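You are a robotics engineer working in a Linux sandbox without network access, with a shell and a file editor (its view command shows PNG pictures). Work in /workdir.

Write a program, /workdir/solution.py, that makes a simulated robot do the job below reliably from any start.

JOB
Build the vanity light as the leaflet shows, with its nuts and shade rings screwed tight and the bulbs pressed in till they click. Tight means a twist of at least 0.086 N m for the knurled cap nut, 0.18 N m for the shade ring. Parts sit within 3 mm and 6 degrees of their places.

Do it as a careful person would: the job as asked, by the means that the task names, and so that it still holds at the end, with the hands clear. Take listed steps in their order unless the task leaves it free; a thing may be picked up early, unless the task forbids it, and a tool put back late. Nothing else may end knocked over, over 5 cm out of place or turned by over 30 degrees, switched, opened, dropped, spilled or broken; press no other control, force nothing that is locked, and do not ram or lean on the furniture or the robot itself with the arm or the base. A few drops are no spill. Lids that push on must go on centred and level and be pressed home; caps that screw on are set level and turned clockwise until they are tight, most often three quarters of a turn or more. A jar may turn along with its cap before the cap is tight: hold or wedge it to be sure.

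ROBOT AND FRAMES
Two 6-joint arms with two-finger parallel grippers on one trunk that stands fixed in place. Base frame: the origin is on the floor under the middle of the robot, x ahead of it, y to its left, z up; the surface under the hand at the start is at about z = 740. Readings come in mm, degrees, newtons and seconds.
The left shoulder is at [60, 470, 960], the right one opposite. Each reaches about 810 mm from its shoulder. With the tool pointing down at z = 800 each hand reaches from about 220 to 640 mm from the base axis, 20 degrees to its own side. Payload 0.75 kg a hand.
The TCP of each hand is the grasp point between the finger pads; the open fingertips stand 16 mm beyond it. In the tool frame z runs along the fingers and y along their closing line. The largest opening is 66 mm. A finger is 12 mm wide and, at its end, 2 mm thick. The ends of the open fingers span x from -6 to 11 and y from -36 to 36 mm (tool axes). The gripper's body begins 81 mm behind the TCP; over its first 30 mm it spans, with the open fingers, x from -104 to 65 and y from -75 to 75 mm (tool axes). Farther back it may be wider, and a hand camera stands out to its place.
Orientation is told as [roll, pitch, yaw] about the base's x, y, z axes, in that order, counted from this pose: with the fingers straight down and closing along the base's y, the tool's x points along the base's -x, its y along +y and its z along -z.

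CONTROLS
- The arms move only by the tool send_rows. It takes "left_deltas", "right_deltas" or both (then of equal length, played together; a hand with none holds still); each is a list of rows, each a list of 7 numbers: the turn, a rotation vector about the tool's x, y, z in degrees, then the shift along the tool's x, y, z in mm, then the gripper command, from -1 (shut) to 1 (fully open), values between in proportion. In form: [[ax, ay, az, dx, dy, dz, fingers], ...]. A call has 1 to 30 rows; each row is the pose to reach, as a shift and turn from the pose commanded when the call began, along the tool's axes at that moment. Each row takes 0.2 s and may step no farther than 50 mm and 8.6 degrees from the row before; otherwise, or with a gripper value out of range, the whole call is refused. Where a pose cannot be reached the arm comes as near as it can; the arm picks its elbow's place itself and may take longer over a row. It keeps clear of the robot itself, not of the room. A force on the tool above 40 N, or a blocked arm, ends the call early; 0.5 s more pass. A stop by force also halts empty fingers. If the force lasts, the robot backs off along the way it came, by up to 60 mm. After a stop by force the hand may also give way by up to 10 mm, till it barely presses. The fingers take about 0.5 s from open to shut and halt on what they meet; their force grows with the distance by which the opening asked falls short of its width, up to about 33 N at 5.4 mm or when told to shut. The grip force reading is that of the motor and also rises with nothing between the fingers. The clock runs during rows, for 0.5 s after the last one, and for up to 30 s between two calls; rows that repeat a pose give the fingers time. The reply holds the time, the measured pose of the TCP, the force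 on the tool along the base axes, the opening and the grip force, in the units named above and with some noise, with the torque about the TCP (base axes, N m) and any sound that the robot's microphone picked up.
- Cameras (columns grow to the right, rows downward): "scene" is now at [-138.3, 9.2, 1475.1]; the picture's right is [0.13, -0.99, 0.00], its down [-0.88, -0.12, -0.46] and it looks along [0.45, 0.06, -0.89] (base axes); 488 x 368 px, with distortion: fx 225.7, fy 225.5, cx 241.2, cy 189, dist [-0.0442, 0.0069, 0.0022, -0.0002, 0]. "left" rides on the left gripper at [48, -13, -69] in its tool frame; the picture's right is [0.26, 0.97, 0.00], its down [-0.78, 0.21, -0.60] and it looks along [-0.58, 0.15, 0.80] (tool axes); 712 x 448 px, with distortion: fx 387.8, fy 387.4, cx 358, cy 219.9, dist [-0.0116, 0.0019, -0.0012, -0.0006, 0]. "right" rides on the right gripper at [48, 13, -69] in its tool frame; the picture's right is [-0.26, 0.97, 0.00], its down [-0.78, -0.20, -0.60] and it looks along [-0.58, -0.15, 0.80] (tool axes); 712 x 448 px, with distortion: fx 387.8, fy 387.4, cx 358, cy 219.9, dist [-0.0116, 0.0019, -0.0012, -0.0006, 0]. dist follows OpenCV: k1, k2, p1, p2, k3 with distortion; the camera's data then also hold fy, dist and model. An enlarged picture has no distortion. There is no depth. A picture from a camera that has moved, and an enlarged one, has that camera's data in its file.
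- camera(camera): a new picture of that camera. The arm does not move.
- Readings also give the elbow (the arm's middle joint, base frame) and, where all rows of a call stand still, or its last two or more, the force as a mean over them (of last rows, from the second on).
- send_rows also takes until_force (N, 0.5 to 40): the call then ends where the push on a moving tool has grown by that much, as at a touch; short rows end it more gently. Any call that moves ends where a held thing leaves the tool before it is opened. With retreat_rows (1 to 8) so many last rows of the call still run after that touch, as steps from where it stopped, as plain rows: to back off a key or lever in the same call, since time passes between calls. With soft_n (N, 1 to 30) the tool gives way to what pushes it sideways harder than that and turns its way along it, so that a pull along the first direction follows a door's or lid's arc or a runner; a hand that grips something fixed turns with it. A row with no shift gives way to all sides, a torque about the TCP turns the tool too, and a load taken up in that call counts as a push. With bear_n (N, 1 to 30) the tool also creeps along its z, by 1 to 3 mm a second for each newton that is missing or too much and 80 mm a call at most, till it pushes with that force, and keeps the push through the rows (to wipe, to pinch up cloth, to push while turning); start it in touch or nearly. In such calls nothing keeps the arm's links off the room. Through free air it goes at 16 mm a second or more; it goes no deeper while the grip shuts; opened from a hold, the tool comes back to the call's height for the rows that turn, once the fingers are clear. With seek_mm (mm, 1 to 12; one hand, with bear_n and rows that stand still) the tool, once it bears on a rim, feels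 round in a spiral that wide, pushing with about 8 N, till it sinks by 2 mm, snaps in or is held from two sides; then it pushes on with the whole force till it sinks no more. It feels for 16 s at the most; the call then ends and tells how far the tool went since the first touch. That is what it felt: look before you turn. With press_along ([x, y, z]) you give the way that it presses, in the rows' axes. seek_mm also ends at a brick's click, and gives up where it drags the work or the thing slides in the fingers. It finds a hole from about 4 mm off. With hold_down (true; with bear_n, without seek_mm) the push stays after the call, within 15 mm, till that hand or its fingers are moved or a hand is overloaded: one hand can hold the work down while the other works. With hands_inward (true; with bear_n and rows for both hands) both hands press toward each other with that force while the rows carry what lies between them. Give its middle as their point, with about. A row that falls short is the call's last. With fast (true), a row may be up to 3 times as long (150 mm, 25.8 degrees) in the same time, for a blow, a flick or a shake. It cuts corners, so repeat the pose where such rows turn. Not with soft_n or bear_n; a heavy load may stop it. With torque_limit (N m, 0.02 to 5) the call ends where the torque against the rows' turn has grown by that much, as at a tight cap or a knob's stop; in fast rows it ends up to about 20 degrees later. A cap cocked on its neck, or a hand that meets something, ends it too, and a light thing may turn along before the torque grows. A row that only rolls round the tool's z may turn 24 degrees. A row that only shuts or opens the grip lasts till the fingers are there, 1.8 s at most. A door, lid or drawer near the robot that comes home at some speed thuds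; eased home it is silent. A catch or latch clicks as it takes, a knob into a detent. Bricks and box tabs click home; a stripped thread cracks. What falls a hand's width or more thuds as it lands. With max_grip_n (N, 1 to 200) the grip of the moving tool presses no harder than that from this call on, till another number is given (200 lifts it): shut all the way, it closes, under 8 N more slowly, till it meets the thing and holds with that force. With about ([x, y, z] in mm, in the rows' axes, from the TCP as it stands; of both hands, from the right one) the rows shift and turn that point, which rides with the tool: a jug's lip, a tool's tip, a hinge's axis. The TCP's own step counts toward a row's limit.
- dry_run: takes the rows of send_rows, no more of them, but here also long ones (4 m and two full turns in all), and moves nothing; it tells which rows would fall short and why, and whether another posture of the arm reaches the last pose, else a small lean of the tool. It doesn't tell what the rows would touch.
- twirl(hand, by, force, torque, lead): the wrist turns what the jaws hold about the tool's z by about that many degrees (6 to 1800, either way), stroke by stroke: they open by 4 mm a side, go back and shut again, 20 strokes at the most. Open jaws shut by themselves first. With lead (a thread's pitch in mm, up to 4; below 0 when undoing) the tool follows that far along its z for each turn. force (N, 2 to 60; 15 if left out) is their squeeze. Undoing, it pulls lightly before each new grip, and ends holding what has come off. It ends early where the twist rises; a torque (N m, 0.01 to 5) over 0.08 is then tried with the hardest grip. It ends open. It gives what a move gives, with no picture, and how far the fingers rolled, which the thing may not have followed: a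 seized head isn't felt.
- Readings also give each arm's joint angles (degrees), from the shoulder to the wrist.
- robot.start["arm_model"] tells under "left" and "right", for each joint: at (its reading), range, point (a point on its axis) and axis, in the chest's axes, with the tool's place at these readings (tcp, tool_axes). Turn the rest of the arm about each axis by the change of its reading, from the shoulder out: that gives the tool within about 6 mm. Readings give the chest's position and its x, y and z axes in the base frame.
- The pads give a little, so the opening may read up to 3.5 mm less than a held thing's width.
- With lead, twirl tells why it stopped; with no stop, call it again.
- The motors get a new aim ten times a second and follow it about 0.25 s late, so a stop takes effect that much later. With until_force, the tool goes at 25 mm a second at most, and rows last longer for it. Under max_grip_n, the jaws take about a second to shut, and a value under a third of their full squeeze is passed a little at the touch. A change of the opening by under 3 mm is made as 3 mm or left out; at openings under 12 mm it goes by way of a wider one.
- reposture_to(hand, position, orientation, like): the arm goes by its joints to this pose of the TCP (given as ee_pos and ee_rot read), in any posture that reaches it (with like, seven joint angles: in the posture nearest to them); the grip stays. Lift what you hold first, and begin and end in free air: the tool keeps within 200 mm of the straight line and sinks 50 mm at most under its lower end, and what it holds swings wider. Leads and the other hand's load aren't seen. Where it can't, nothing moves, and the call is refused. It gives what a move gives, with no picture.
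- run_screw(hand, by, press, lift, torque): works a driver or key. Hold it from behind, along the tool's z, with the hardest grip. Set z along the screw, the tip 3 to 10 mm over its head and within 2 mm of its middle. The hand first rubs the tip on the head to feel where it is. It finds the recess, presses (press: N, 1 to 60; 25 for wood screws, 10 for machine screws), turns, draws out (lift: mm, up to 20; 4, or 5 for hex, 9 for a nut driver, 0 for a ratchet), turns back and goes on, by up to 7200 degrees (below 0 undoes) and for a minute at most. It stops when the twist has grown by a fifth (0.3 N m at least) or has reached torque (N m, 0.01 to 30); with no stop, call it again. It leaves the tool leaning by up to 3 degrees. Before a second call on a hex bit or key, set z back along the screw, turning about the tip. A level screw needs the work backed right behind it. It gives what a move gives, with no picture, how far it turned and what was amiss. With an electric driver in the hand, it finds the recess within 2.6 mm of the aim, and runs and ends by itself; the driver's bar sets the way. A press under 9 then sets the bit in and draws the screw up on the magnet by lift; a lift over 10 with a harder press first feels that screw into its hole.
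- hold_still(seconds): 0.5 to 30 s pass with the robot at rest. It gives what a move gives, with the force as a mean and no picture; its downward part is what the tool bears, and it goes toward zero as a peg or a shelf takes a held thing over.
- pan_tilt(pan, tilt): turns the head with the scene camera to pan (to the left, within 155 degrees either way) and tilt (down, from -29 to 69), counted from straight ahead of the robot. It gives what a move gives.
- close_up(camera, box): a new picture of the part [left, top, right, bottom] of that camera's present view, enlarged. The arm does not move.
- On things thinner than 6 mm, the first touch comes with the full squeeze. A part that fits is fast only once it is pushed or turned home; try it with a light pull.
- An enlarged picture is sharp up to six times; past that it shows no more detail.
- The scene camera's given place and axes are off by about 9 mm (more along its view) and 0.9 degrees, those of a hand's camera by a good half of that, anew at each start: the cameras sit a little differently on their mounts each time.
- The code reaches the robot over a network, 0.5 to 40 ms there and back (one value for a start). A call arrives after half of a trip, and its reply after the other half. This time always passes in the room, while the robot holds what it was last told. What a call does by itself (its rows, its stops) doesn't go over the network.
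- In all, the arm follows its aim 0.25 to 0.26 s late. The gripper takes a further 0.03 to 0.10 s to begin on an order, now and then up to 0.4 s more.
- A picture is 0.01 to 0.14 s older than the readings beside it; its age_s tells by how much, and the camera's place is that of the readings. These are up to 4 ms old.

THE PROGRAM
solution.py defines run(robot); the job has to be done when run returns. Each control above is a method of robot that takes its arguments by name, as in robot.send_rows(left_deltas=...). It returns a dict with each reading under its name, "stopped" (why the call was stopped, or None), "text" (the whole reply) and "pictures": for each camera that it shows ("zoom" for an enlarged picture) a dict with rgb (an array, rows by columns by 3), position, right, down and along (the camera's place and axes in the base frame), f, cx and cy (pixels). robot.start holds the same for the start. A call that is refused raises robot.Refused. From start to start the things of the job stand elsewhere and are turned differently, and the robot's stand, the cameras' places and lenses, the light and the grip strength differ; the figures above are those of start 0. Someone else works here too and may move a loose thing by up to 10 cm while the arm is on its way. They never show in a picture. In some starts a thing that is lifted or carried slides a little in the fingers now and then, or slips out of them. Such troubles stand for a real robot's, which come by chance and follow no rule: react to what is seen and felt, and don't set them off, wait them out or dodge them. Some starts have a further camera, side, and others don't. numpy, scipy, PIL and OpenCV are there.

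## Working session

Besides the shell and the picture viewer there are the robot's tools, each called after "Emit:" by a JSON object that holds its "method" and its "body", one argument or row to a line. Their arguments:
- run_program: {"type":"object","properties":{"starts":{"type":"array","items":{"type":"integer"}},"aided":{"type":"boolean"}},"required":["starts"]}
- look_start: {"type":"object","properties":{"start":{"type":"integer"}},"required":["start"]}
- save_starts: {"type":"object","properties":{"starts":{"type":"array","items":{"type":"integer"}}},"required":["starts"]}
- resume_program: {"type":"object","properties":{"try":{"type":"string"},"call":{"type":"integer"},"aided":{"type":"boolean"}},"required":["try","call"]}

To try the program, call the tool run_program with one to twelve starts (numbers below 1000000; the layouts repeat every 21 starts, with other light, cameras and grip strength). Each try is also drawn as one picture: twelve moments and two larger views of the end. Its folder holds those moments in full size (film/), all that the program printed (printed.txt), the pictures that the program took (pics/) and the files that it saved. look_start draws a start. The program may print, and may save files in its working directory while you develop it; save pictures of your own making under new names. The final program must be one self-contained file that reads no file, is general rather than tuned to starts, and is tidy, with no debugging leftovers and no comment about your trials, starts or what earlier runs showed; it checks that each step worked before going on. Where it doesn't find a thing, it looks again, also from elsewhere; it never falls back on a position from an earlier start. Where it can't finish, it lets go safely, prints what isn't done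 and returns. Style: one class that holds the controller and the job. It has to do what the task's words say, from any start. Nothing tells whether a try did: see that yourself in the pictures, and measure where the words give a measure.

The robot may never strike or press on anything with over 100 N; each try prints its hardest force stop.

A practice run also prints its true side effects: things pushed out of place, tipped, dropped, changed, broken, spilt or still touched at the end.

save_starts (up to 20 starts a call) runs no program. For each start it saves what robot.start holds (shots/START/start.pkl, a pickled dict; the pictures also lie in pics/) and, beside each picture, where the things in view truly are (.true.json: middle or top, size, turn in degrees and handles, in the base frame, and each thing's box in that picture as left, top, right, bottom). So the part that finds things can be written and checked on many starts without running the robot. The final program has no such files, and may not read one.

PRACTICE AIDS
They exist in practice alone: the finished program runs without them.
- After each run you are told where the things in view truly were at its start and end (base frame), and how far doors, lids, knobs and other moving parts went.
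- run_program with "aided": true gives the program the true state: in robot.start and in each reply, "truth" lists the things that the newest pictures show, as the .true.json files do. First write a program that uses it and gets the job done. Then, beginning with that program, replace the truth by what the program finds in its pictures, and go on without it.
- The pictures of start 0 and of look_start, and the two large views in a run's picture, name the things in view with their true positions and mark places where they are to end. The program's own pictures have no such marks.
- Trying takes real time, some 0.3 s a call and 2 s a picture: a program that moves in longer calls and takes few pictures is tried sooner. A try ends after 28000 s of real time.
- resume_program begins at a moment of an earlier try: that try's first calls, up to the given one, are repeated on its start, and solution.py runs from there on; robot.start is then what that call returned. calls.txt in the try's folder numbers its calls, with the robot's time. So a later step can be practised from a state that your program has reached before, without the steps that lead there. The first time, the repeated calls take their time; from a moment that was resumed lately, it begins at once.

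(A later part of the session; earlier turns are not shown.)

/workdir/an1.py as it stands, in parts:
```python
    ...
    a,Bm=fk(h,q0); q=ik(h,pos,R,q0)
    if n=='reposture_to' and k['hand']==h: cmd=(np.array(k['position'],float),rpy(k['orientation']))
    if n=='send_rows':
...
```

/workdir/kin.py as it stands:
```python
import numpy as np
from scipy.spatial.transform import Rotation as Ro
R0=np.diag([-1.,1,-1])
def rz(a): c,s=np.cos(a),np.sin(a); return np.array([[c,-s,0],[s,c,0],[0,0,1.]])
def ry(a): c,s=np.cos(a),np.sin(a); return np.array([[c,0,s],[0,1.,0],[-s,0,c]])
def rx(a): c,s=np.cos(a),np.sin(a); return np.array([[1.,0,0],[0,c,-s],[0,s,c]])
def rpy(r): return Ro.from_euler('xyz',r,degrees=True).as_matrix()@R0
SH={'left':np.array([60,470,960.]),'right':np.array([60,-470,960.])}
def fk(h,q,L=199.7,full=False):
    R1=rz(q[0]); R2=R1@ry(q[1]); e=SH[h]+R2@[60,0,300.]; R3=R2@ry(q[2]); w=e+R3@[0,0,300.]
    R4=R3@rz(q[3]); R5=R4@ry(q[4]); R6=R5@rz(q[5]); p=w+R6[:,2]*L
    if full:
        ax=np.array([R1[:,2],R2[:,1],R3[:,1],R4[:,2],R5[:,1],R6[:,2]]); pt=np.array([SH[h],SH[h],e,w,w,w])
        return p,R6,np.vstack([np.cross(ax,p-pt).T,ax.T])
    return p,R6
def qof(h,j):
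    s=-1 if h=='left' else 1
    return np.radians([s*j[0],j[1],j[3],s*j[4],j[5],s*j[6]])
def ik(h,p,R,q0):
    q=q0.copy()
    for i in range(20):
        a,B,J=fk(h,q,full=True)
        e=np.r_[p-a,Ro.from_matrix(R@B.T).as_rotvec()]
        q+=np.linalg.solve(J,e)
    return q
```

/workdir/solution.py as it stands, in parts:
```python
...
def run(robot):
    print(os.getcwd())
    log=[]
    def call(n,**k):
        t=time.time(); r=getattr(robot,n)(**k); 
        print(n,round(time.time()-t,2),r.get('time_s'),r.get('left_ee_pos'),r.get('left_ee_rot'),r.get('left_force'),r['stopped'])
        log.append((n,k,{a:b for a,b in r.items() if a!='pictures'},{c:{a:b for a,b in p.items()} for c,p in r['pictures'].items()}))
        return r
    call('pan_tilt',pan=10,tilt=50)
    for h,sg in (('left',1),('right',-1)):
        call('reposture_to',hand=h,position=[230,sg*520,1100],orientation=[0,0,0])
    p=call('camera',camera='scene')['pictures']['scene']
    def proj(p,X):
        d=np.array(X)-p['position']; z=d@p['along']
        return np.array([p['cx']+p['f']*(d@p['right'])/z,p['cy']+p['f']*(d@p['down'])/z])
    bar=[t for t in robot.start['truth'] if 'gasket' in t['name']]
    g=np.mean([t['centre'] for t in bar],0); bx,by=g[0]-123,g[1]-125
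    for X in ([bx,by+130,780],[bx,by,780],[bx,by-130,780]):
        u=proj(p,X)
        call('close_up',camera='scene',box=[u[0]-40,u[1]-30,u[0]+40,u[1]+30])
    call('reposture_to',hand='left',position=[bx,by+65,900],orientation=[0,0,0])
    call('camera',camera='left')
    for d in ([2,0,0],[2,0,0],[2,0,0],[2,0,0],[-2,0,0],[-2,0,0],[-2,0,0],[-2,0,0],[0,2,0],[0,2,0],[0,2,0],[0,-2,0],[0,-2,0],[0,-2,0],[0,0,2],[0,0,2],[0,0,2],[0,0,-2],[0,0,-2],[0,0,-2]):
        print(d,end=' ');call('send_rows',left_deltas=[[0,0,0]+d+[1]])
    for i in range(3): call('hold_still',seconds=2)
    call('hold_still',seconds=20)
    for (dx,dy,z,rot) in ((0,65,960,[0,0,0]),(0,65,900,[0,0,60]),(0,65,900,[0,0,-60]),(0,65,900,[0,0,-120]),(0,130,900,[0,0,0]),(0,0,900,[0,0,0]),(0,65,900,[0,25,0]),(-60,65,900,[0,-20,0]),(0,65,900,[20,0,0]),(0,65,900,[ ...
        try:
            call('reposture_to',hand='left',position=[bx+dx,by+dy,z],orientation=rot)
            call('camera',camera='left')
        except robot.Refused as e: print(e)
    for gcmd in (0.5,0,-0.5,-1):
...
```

View /workdir/m1.png

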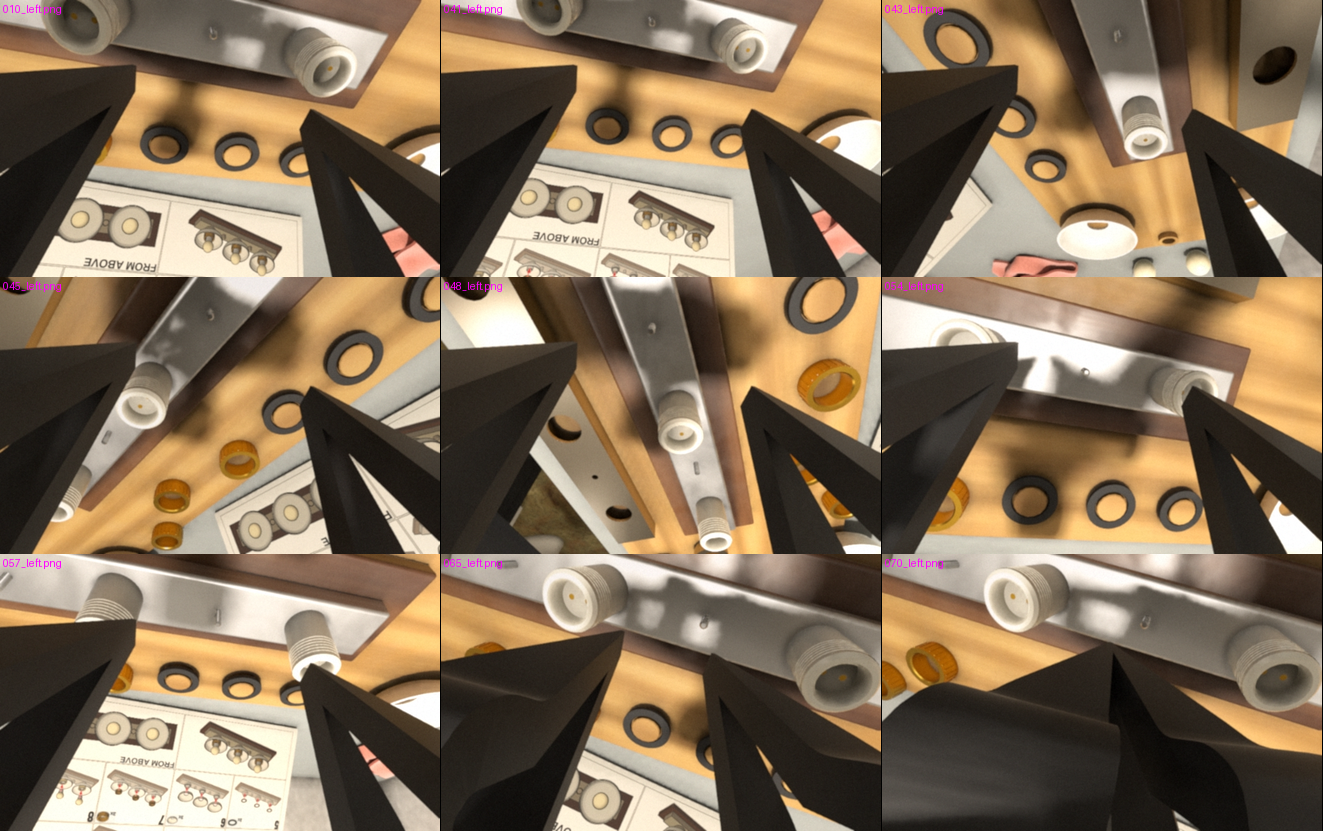

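```bash
mkdir -p /workdir/src; cd /workdir; cat > src/vision.py <<'E'
import math
from types import SimpleNamespace as Record

import cv2
import numpy as np
from scipy.spatial.transform import Rotation

UP = np.array([0.0, 0.0, 1.0])


# ---------------------------------------------------------------- poses (4 x 4, mm and radians)

def unit(v):
    v = np.asarray(v, float)
    return v / np.maximum(np.linalg.norm(v, axis=-1, keepdims=True), 1e-12)


def turn(rotvec):
    return cv2.Rodrigues(np.asarray(rotvec, float))[0]


def rotvec(R):
    return Rotation.from_matrix(R[:3, :3]).as_rotvec()


def pose(position=(0, 0, 0), R=None):
    T = np.eye(4)
    T[:3, 3] = position
    if R is not None:
        T[:3, :3] = R[:3, :3]
    return T


def inverse(T):
    return pose(-T[:3, :3].T @ T[:3, 3], T[:3, :3].T)


def carry(T, points):
    return np.asarray(points, float) @ T[:3, :3].T + T[:3, 3]


def shifted(T, by):
    return pose(T[:3, 3] + by, T)


def swing(a, b):
    """The smallest rotation that takes direction a to direction b."""
    a, b = unit(a), unit(b)
    axis = np.cross(a, b)
    if np.linalg.norm(axis) < 1e-9 and a @ b < 0:
        axis = np.cross(a, np.eye(3)[np.argmin(abs(a))])
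        return turn(unit(axis) * math.pi)
    return turn(unit(axis) * math.atan2(np.linalg.norm(axis), a @ b))


def degrees_between(a, b):
    return math.degrees(math.acos(np.clip(unit(a) @ unit(b), -1, 1)))


def difference(A, B):
    """Shift and rotation vector from pose B to pose A, in their common frame."""
    return np.r_[A[:3, 3] - B[:3, 3], rotvec(A[:3, :3] @ B[:3, :3].T)]


def moved(T, step):
    """The inverse of difference: T shifted, and turned about its own origin."""
    return pose(T[:3, 3] + step[:3], turn(step[3:]) @ T[:3, :3])


# ---------------------------------------------------------------- shapes

def lathe(profile, rims, walls):
    """A solid of revolution about z. The profile (r, z) runs anticlockwise; rims lists the corners
    that show as edges, walls the segments whose outline shows."""
    P = np.array(profile, float)
    D = np.roll(P, -1, 0) - P
    N = unit(np.c_[D[:, 1], -D[:, 0]])
    return Record(kind="lathe", P=P, D=D, N=N, rims=list(rims), walls=list(walls),
                  middle=np.array([0, 0, (P[:, 1].min() + P[:, 1].max()) / 2]),
                  size=math.hypot(P[:, 0].max(), np.ptp(P[:, 1]) / 2))


def block(length, width, low, high, holes=(), feet=True):
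    """A box along y, with round holes (y, radius) in its top."""
    x, y = width / 2, length / 2
    ring = [(-x, -y), (x, -y), (x, y), (-x, y)]
    lines = []
    for a, b in zip(ring, ring[1:] + ring[:1]):
        lines += [((*a, high), (*b, high)), ((*a, low), (*a, high))]
        if feet:
            lines.append(((*a, low), (*b, low)))
    return Record(kind="block", lines=np.array(lines, float), holes=list(holes), top=high,
                  normals=np.r_[np.eye(3), -np.eye(3)], offsets=np.array([x, y, high, x, y, -low]),
                  middle=np.array([0, 0, (low + high) / 2]), size=math.hypot(x, y, (high - low) / 2))


def circle(radius, step):
    a = np.linspace(0, 2 * math.pi, int(np.clip(2 * math.pi * radius / step, 12, 120)), endpoint=False)
    return np.c_[np.cos(a), np.sin(a), 0 * a], np.c_[-np.sin(a), np.cos(a), 0 * a]


def outline(shape, eye, step):
    """Points on a shape's edges as seen from eye: places, tangents and the way out of the solid."""
    found = []
    if shape.kind == "block":
        for a, b in shape.lines:
            n = max(int(np.linalg.norm(b - a) / (1.5 * step)), 1)
            X = a + (b - a) * ((np.arange(n) + 0.5) / n)[:, None]
            found.append((X, np.tile(unit(b - a), (n, 1)), 0 * X))
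        for y, radius in shape.holes:
            out, along = circle(radius, step)
            found.append((out * radius + [0, y, shape.top], along, 0 * out))
    else:
        for i in shape.rims:
            (r, z), n = shape.P[i], unit(shape.N[i] + shape.N[i - 1])
            out, along = circle(r, step)
            found.append((out * r + [0, 0, z], along, out * n[0] + UP * n[1]))
        reach, bearing = math.hypot(eye[0], eye[1]), math.atan2(eye[1], eye[0])
        for i in shape.walls:
            n = max(int(round(np.linalg.norm(shape.D[i]) / step)), 1)
            r, z = (shape.P[i] + shape.D[i] * ((np.arange(n) + 0.5) / n)[:, None]).T
            nr, nz = shape.N[i]
            c = (nr * r - nz * (eye[2] - z)) / (nr * reach + 1e-9)
            r, z, c = (v[abs(c) < 0.97] for v in (r, z, c))
            for side in (1, -1):
                a = bearing + side * np.arccos(c)
                out = np.c_[np.cos(a), np.sin(a), 0 * a]
                X, N = out * r[:, None] + UP * z[:, None], out * nr + UP * nz
                found.append((X, unit(np.cross(N, eye - X)), N))
    return [np.concatenate(v) for v in zip(*found)] if found else [np.zeros((0, 3))] * 3


def hides(shape, points, eye):
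    """Which points the shape hides from eye (all in the shape's frame)."""
    hidden = np.zeros(len(points), bool)
    rays = unit(eye - points)
    to = shape.middle - points
    along = np.maximum((to * rays).sum(1), 0)
    near = np.linalg.norm(to - rays * along[:, None], axis=1) < shape.size + 1
    X, V = points[near], rays[near]
    if shape.kind == "block":
        rate = V @ shape.normals.T
        t = (shape.offsets - 0.3 - X @ shape.normals.T) / np.where(abs(rate) < 1e-9, 1e-9, rate)
        hidden[near] = np.where(rate < 0, t, 0).max(1, initial=0) < np.where(rate >= 0, t, 1e9).min(1, initial=1e9)
        return hidden
    r0, z0 = shape.P.T
    dr, dz = shape.D.T
    dz = np.where(abs(dz) < 1e-3, 1e-3, dz)
    s0, s1 = (X[:, 2:] - z0) / dz, V[:, 2:] / dz
    p, q = r0 + dr * s0, dr * s1
    a = (V[:, :2] ** 2).sum(1)[:, None] - q * q
    b = (X[:, :2] * V[:, :2]).sum(1)[:, None] - p * q
    root = b * b - a * ((X[:, :2] ** 2).sum(1)[:, None] - p * p)
    for sign in (1, -1):
        t = (sign * np.sqrt(abs(root)) - b) / np.where(abs(a) < 1e-12, 1e-12, a)
        s = s0 + s1 * t
        hidden[near] |= ((root > 0) & (t > 0) & (s >= 0) & (s <= 1)).any(1)
    return hidden


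# ---------------------------------------------------------------- pictures

def view_of(picture):
    """A picture made ready for edge finding. T is the camera's pose: x right, y down, z along."""
    u, _, vt = np.linalg.svd(np.array([picture[k] for k in ("right", "down", "along")], float).T)
    rgb = np.asarray(picture["rgb"])
    image = cv2.GaussianBlur(np.log(rgb.astype(np.float32) + 25), (0, 0), 0.8)
    return Record(T=pose(picture["position"], u @ vt), rgb=rgb, image=image, size=np.array(rgb.shape[1::-1]),
                  f=np.array([picture["f"], picture.get("fy", picture["f"])], float),
                  c=np.array([picture["cx"], picture["cy"]], float),
                  dist=np.array(picture.get("dist", np.zeros(5)), float))


def pixels(view, X):
    """Where points given in the camera's frame show in the picture."""
    depth = np.maximum(X[..., 2], 1e-3)
    x, y = np.clip(X[..., 0] / depth, -2, 2), np.clip(X[..., 1] / depth, -2, 2)
    k1, k2, p1, p2, k3 = view.dist
    s = x * x + y * y
    k = 1 + s * (k1 + s * (k2 + s * k3))
    return np.stack([x * k + 2 * p1 * x * y + p2 * (s + 2 * x * x),
                     y * k + 2 * p2 * x * y + p1 * (s + 2 * y * y)], -1) * view.f + view.c


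def project(view, X):
    return pixels(view, carry(inverse(view.T), X))


def on_level(view, uv, z):
    """Where the rays through pixels meet the level z."""
    K = np.array([[view.f[0], 0, view.c[0]], [0, view.f[1], view.c[1]], [0, 0, 1]])
    xy = cv2.undistortPoints(np.asarray(uv, float).reshape(-1, 1, 2), K, view.dist)[:, 0]
    rays = np.c_[xy, np.ones(len(xy))] @ view.T[:3, :3].T
    return (view.T[:3, 3] + rays * ((z - view.T[2, 3]) / rays[:, 2:])).reshape(np.shape(uv)[:-1] + (3,))


def sample(image, uv):
    uv = np.asarray(uv, np.float32)
    flat = uv.reshape(-1, uv.shape[-2], 2)
    values = [cv2.remap(image, part, None, cv2.INTER_LINEAR, borderMode=cv2.BORDER_REPLICATE)
              for part in np.array_split(flat, len(flat) // 30000 + 1)]
    return np.concatenate(values).reshape(uv.shape[:-1] + image.shape[2:])


def edges_of(view, solids, screens=(), spacing=5.0):
    """The visible edge points of solids, a list of (shape, pose), with their pixels and normals there."""
    eye, found = view.T[:3, 3], []
    for shape, T in solids:
        own = carry(inverse(T), eye)
        distance = max(np.linalg.norm(own - shape.middle) - 0.5 * min(shape.size, 100), 40)
        X, along, out = outline(shape, own, spacing * distance / view.f[0])
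        found.append((carry(T, X), along @ T[:3, :3].T, out @ T[:3, :3].T))
    X, along, out = (np.concatenate(v) for v in zip(*found))
    C = carry(inverse(view.T), X)
    uv = pixels(view, C)
    keep = (C[:, 2] > 20) & (uv > 4).all(1) & (uv < view.size - 5).all(1)
    for shape, T in list(solids) + list(screens):
        back = inverse(T)
        keep[keep] = ~hides(shape, carry(back, (X + 0.4 * out)[keep]), carry(back, eye))
    X, uv = X[keep], uv[keep]
    tangent = unit(project(view, X + 0.1 * along[keep]) - uv)
    return Record(X=X, uv=uv, normal=np.c_[-tangent[:, 1], tangent[:, 0]], tangent=tangent)


def edge_strength(view, edges, reach):
    """The picture's contrast across each edge point, at each whole pixel up to reach to both sides."""
    steps = np.arange(-reach - 1, reach + 2)[None, :, None]
    line = edges.uv[:, None] + steps * edges.normal[:, None]
    colour = sum(sample(view.image, line + k * edges.tangent[:, None]) for k in (-1.5, 0, 1.5)) / 3
    return np.sqrt((((colour[:, 2:] - colour[:, :-2]) / 2) ** 2).mean(-1))


def edge_peaks(view, edges, reach):
    """For each edge point, the offsets (pixels) of the picture's edges near it and their worth (0 to 1)."""
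    s = edge_strength(view, edges, reach + 1)
    left, mid, right = s[:, :-2], s[:, 1:-1], s[:, 2:]
    offset = np.arange(-reach, reach + 1) + np.clip((right - left) / (2 * np.maximum(2 * mid - left - right, 1e-9)), -0.5, 0.5)
    worth = mid ** 2 / (mid ** 2 + 0.025 ** 2) * ((mid >= left) & (mid > right) & (mid > 0.008))
    return offset, worth


def normal_rows(view, edges, origin):
    """How each edge point moves across its edge (pixels) as its body shifts, or turns about origin."""
    C = carry(inverse(view.T), edges.X)
    n = edges.normal * view.f
    g = np.c_[n, -(n * C[:, :2]).sum(1) / C[:, 2]] / C[:, 2:] @ view.T[:3, :3].T
    return np.c_[g, np.cross(edges.X - origin, g)]


def fit_body(views, solids, T, spread, screens=(), reaches=(10, 6, 3, 2), prior=None, spacing=5.0):
    """Moves a body (solids posed in its frame, now at T) till its edges lie on those of the pictures.
    spread is the 6 x 6 covariance of the prior pose, in the terms of difference()."""
    prior = T if prior is None else prior
    stiffness = np.linalg.inv(spread)
    result = Record(T=T, score=0.0, count=0, information=np.zeros((6, 6)))
    for reach in reaches:
        rows, offsets, worths = [], [], []
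        for view in views:
            edges = edges_of(view, [(s, T @ P) for s, P in solids], list(screens) + getattr(view, "screens", []), spacing)
            if len(edges.X):
                offset, worth = edge_peaks(view, edges, reach + 2)
                rows.append(normal_rows(view, edges, T[:3, 3]))
                offsets.append(offset)
                worths.append(worth)
        if sum(map(len, rows)) < 8:
            return Record(T=T, score=0.0, count=0, information=np.zeros((6, 6)))
        J, offset, worth = np.concatenate(rows), np.concatenate(offsets), np.concatenate(worths)
        known, step = difference(T, prior), np.zeros(6)
        for width in np.geomspace(reach * 0.6, max(reach * 0.25, 0.7), 5):
            miss = offset - (J @ step)[:, None]
            vote = worth * np.exp(-0.5 * (miss / width) ** 2)
            total = vote.sum(1)
            target = (vote * offset).sum(1) / np.maximum(total, 1e-9)
            weight = total / (total + 0.15) * np.minimum(total + 0.2, 1) / (2.0 * max(width, 1))
            information = J.T @ (J * weight[:, None])
            step = np.linalg.solve(information + stiffness, J.T @ (weight * target) - stiffness @ known)
        T = moved(T, step)
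        miss = offset - (J @ step)[:, None]
        result = Record(T=T, score=float((worth * np.exp(-0.5 * (miss / 1.0) ** 2)).max(1).mean()), count=len(J),
                        information=information)
    return result


def spread_of(shift, degrees):
    return np.diag(np.r_[np.broadcast_to(shift, 3), np.radians(np.broadcast_to(degrees, 3))] ** 2)
E
cat > dev.py <<'E'
import sys,pickle,json,glob,os
sys.path.insert(0,'/workdir/src')
from vision import *
from PIL import Image
np.set_printoptions(precision=2,suppress=True,linewidth=200)
def load(png):
    d=json.load(open(png[:-4]+'.json')); d['rgb']=np.array(Image.open(png).convert('RGB')); return view_of(d)
def draw(view,solids,screens=(),scale=2,col=(0,255,0),img=None,spacing=4):
    if img is None: img=cv2.resize(view.rgb,None,fx=scale,fy=scale,interpolation=cv2.INTER_CUBIC)
    e=edges_of(view,solids,list(screens)+getattr(view,'screens',[]),spacing)
    for u in e.uv:
        p=np.round((u+0.5)*scale-0.5).astype(int); cv2.circle(img,tuple(map(int,p)),1 if scale>1.5 else 0,col,-1)
    return img
def save(img,name='/workdir/m1.png'): Image.fromarray(img).save(name)
def grid(imgs,cols):
    h=max(i.shape[0] for i in imgs);w=max(i.shape[1] for i in imgs);rows=(len(imgs)+cols-1)//cols
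    M=np.zeros((rows*h,cols*w,3),np.uint8)
    for k,i in enumerate(imgs): M[k//cols*h:k//cols*h+i.shape[0],k%cols*w:k%cols*w+i.shape[1]]=i
    return M
E
cat > an2.py <<'E'
from dev import *
d='runs/004_start0/pics/'
v9,v10,v11,v12=[load(d+n+'_zoom.png') for n in ('009','010','011','012')]
def tube(ro,ri,h): return lathe([(ri,0),(ro,0),(ro,h),(ri,h)],[1,2,3],[1])
gasket=tube(24.5,17.5,4); ring=tube(22,17.5,20); cup=lathe([(17.5,0),(20,0),(26,10),(26,18),(17.5,18)],[3,4],[2])
bar=block(410,56,0,22)
S=[(gasket,pose([573,y,757])) for y in (195,275,355)]+[(ring,pose([581,116,749])),(ring,pose([560,13,749])),(cup,pose([335,-161,749])),(cup,pose([420,-140,749])),(bar,pose([327,150,749]))]
c=pose([450,150,749]); S=[(s,inverse(c)@T) for s,T in S]
r=fit_body([v9,v10,v12],S,c,spread_of(20,2),reaches=(30,20,10,6,3,2,2))
print(r.score,difference(r.T,c))
for v in (v9,v10,v11,v12): v.T=c@inverse(r.T)@v.T
S=[(s,c@T) for s,T in S]
save(grid([draw(v,S,scale=1.4) for v in (v9,v10,v12)],2))
def P(v,x,y,z,ox=0,oy=0): return on_level(v,[(x-ox+.5)/1.3-.5,(y-oy+.5)/1.3-.5],z)
print('wood bottom near corners',P(v9,85,301,749),P(v10,1201,374,749,634))
for z in (759,761,764): print(z,'wood top',P(v9,85,286,z),P(v9,146,151,z),P(v10,1201,358,z,634),P(v10,1210,208,z,634))
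for z in (772,775,778,781): print(z,'plate top',P(v9,140,232,z),P(v9,166,169,z),P(v10,1158,287,z,634),P(v10,1163,216,z,634))
for z in (815,820,825,830): print(z,'socket top',P(v9,249,156,z),P(v9,517,192,z),P(v10,1050,177,z,634))
for z in (790,795,800): print(z,'stud top',P(v9,386,212,z),P(v10,908,197,z,634))
print('holes',P(v9,194,405,771),P(v9,472,448,771),P(v10,1016,441,771,634),P(v9,331,426,771), P(v9,159,405,771),P(v9,229,405,771), P(v9,323.5,426,771),P(v9,338.5,426,771))
print('mat',P(v12,1175,864,749,634,483),P(v11,329,945,749,0,483),P(v11,613,528,749,0,483))
print('stands',P(v11,536,708,759,0,483),P(v11,600,608,759,0,483))
E
rm -f m1.png; python3 an2.py
```

```text
0.6153110344986913 [12.91 -7.49  6.7   0.   -0.   -0.  ]
wood bottom near corners [395.   375.75 749.  ] [396.12 -74.77 749.  ]
759 wood top [397.37 374.52 759.  ] [495.52 375.32 759.  ] [398.53 -73.11 759.  ] [496.18 -74.12 759.  ]
761 wood top [395.92 373.56 761.  ] [493.8  374.35 761.  ] [397.08 -72.85 761.  ] [494.46 -73.86 761.  ]
764 wood top [393.75 372.11 764.  ] [491.22 372.9  764.  ] [394.9  -72.46 764.  ] [491.88 -73.46 764.  ]
772 plate top [427.85 352.64 772.  ] [473.46 353.83 772.  ] [428.58 -48.56 772.  ] [475.22 -48.62 772.  ]
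775 plate top [425.5  351.26 775.  ] [470.93 352.44 775.  ] [426.24 -48.27 775.  ] [472.68 -48.33 775.  ]
778 plate top [423.16 349.88 778.  ] [468.39 351.05 778.  ] [423.89 -47.97 778.  ] [470.14 -48.04 778.  ]
781 plate top [420.82 348.49 781.  ] [465.86 349.67 781.  ] [421.54 -47.68 781.  ] [467.6  -47.74 781.  ]
815 socket top [453.47 294.77 815.  ] [453.74 153.81 815.  ] [453.92  12.12 815.  ]
820 socket top [449.12 292.74 820.  ] [449.39 152.83 820.  ] [449.57  12.19 820.  ]
825 socket top [444.77 290.72 825.  ] [445.05 151.85 825.  ] [445.22  12.27 825.  ]
830 socket top [440.43 288.69 830.  ] [440.7  150.87 830.  ] [440.87  12.34 830.  ]
790 stud top [449.66 223.02 790.  ] [449.36  81.75 790.  ]
795 stud top [445.49 221.59 795.  ] [445.2   81.33 795.  ]
800 stud top [441.33 220.15 800.  ] [441.04  80.9  800.  ]
holes [327.5  290.04 771.  ] [327.31 151.33 771.  ] [327.03  11.91 771.  ] [327.51 221.05 771.  ] [324.46 306.83 771.  ] [330.54 273.25 771.  ] [326.87 224.61 771.  ] [328.16 217.48 771.  ]
mat [ 284.73 -322.34  749.  ] [286.38 619.8  749.  ] [621.68 620.34 749.  ]
stands [455.44 585.9  759.  ] [540.57 587.05 759.  ]
```

View /workdir/m1.png

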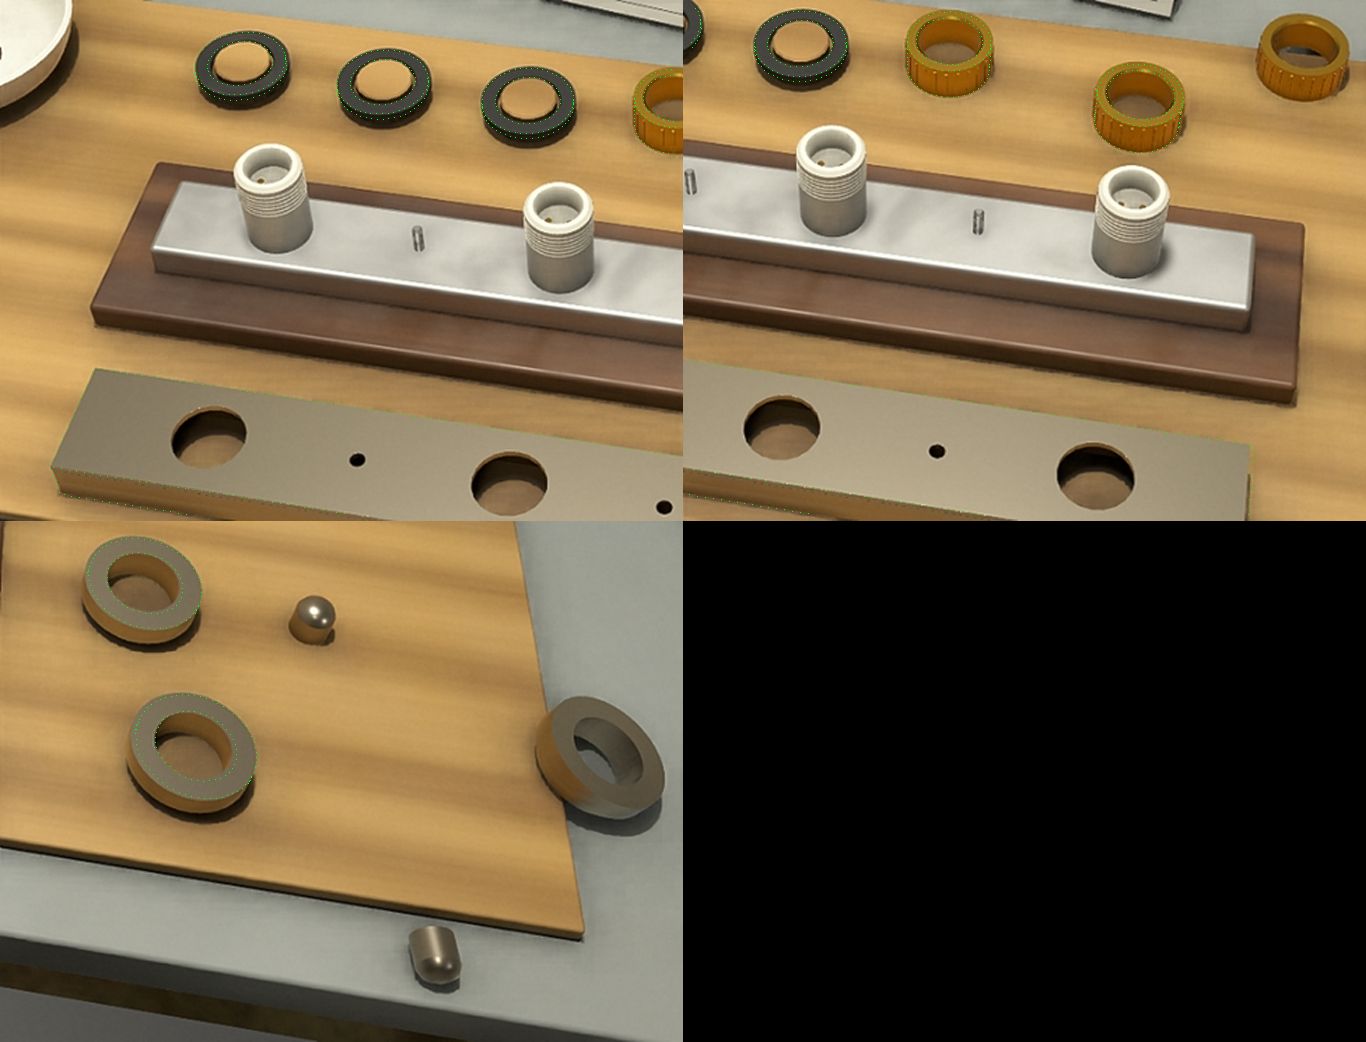

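```bash
cd /workdir
cat > exp1.py <<'E'
import sys,os,pickle,time
sys.path.insert(0,'/workdir'); sys.path.insert(0,'/workdir/src')
from kin import *
from vision import *
def run(robot):
    start=int(os.getcwd().split('start')[-1]); rng=np.random.default_rng(start)
    log=[]; cmd={}; grip={'left':1,'right':1}
    def call(n,**k):
        r=getattr(robot,n)(**k)
        log.append((n,k,{a:b for a,b in r.items() if a not in('pictures','truth')},r['pictures'],{h:T.copy() for h,T in cmd.items()}))
        return r
    def repost(h,T):
        cmd[h]=T
        return call('reposture_to',hand=h,position=T[:3,3].tolist(),orientation=Ro.from_matrix(T[:3,:3]@R0.T).as_euler('xyz',degrees=True).tolist())
    def go(**Ts):
        n=1
        for h,T in Ts.items():
            d=difference(T,cmd[h]); n=max(n,int(np.ceil(max(np.linalg.norm(d[:3])/49,np.degrees(np.linalg.norm(d[3:]))/8.4))))
        k={}
        for h,T in Ts.items():
            d=difference(T,cmd[h]); R=cmd[h][:3,:3]
            k[h+'_deltas']=[np.r_[np.degrees(R.T@d[3:])*i/n,R.T@d[:3]*i/n,grip[h]].tolist() for i in range(1,n+1)]
            cmd[h]=T
        return call('send_rows',**k)
    def tool(h,p,tilt=0,yaw=0,side=0):
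        b=np.arctan2(p[1]-SH[h][1],p[0]-SH[h][0])
        return pose(p,rz(b)@ry(-np.radians(tilt))@rx(np.radians(side))@rz(np.radians(yaw))@R0)
    def ok(h,T): return 230<np.linalg.norm(T[:3,3]-T[:3,2]*200-SH[h])<592
    def zoom(cam,p,X,k):
        v=view_of(p); u=project(v,np.array(X,float)); w,h=v.size/k/2
        u=np.clip(u,[w,h],v.size-[w,h])
        return call('close_up',camera=cam,box=[float(x) for x in (u[0]-w,u[1]-h,u[0]+w,u[1]+h)])
    truth=robot.start['truth']
    g=np.mean([t['centre'] for t in truth if 'gasket' in t['name']],0); bx,by=g[0]-128,g[1]-125
    try:
        call('pan_tilt',pan=15,tilt=50)
        for h,sg in (('left',1),('right',-1)): repost(h,pose([230,sg*520,1100],R0))
        p=call('camera',camera='scene')['pictures']['scene']
        for dy in (-500,-250,0,250,500):
            for dx in (-70,150): zoom('scene',p,[bx+dx,by+dy,760],6)
        if start in (0,7,10):
            views=[]
            for t in truth:
                c=np.array(t['centre']); h='left' if np.linalg.norm(c-SH['left'])<np.linalg.norm(c-SH['right']) else 'right'
                if t['name'][:8] in ('lamp cov',) or (t['name']=='shade gasket' and c[1]<g[1]+10): continue
                views.append((h,c))
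            for h,sg in (('left',1),('right',-1)):
                for p0,tilt in (([bx-190,by+sg*300,860],35),([bx-130,by+sg*280,900],5)):
                    T=tool(h,p0,tilt)
                    if not ok(h,T): continue
                    go(**{h:shifted(T,[0,0,60])});go(**{h:T})
                    for hh,c in views+[('left',np.array([bx,by+140,800])),('left',np.array([bx,by+70,790])),('left',np.array([bx+10,by+437,755]))]:
                        if hh!=h or np.linalg.norm(c[:2]-p0[:2])<60: continue
                        b=np.arctan2(c[1]-p0[1],c[0]-p0[0]); b0=np.arctan2(p0[1]-SH[h][1],p0[0]-SH[h][0])
                        if abs(b-b0)>1.7: continue
                        el=np.degrees(np.arctan2(np.linalg.norm(c[:2]-p0[:2])+80,p0[2]+30-c[2]))
                        T=pose(p0,rz(b-np.radians(15*sg))@ry(-np.radians(np.clip(el-30,0,42)))@R0)
                        if not ok(h,T) or tilt==5: continue
                        go(**{h:T})
                        pp=call('camera',camera=h)['pictures'][h]; zoom(h,pp,c,3)
                if h=='left':
                    for c in ([bx,by+140,825],[bx,by+70,795],[bx+128,by+205,760],[bx-118,by+140,771]):
                        go(left=tool(h,[c[0]+15,c[1],880])); pp=call('camera',camera=h)['pictures'][h]; zoom(h,pp,c,2)
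                go(**{h:pose([230,sg*520,1100],R0)})
            # each hand looks at the other
            repost('left',pose([350,110,1050],rz(-np.pi/2)@ry(-np.radians(50))@R0))
            repost('right',pose([350,-150,1030],R0))
            for yaw in (0,90):
                go(right=pose([350,-150,1030],rz(np.radians(yaw))@R0))
                for gr in (1,0):
                    grip['right']=gr; go(right=cmd['right'])
                    pp=call('camera',camera='left')['pictures']['left']; zoom('left',pp,[350,-150,1060],2.5)
        else:
            for h,sg in (('left',1),('right',-1)):
                n=0
                while n<(20 if h=='left' else 12):
                    p0=[rng.uniform(280,bx+60),rng.uniform(-50,by+300) if h=='left' else rng.uniform(-300,60),rng.uniform(885,960)]
                    T=tool(h,p0,rng.uniform(-10,25),rng.uniform(-70,70)*(n%2),rng.uniform(-15,15)*(n%3==0))
                    if not ok(h,T): continue
                    n+=1
                    if n==1: repost(h,shifted(T,[0,0,40]))
                    go(**{h:T}); call('camera',camera=h)
                    if n%4==0:
                        go(**{h:shifted(T,[0,0,-12])}); call('camera',camera=h)
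                for gr in (0.6,0.2,-0.2,-0.6):
                    grip[h]=gr; go(**{h:cmd[h]}); call('camera',camera=h)
                grip[h]=1
                go(**{h:pose([230,sg*520,1100],R0)})
    finally:
        pickle.dump((log,truth),open('log.pkl','wb'))
E
cp exp1.py solution.py
```

```text
(no output)
```

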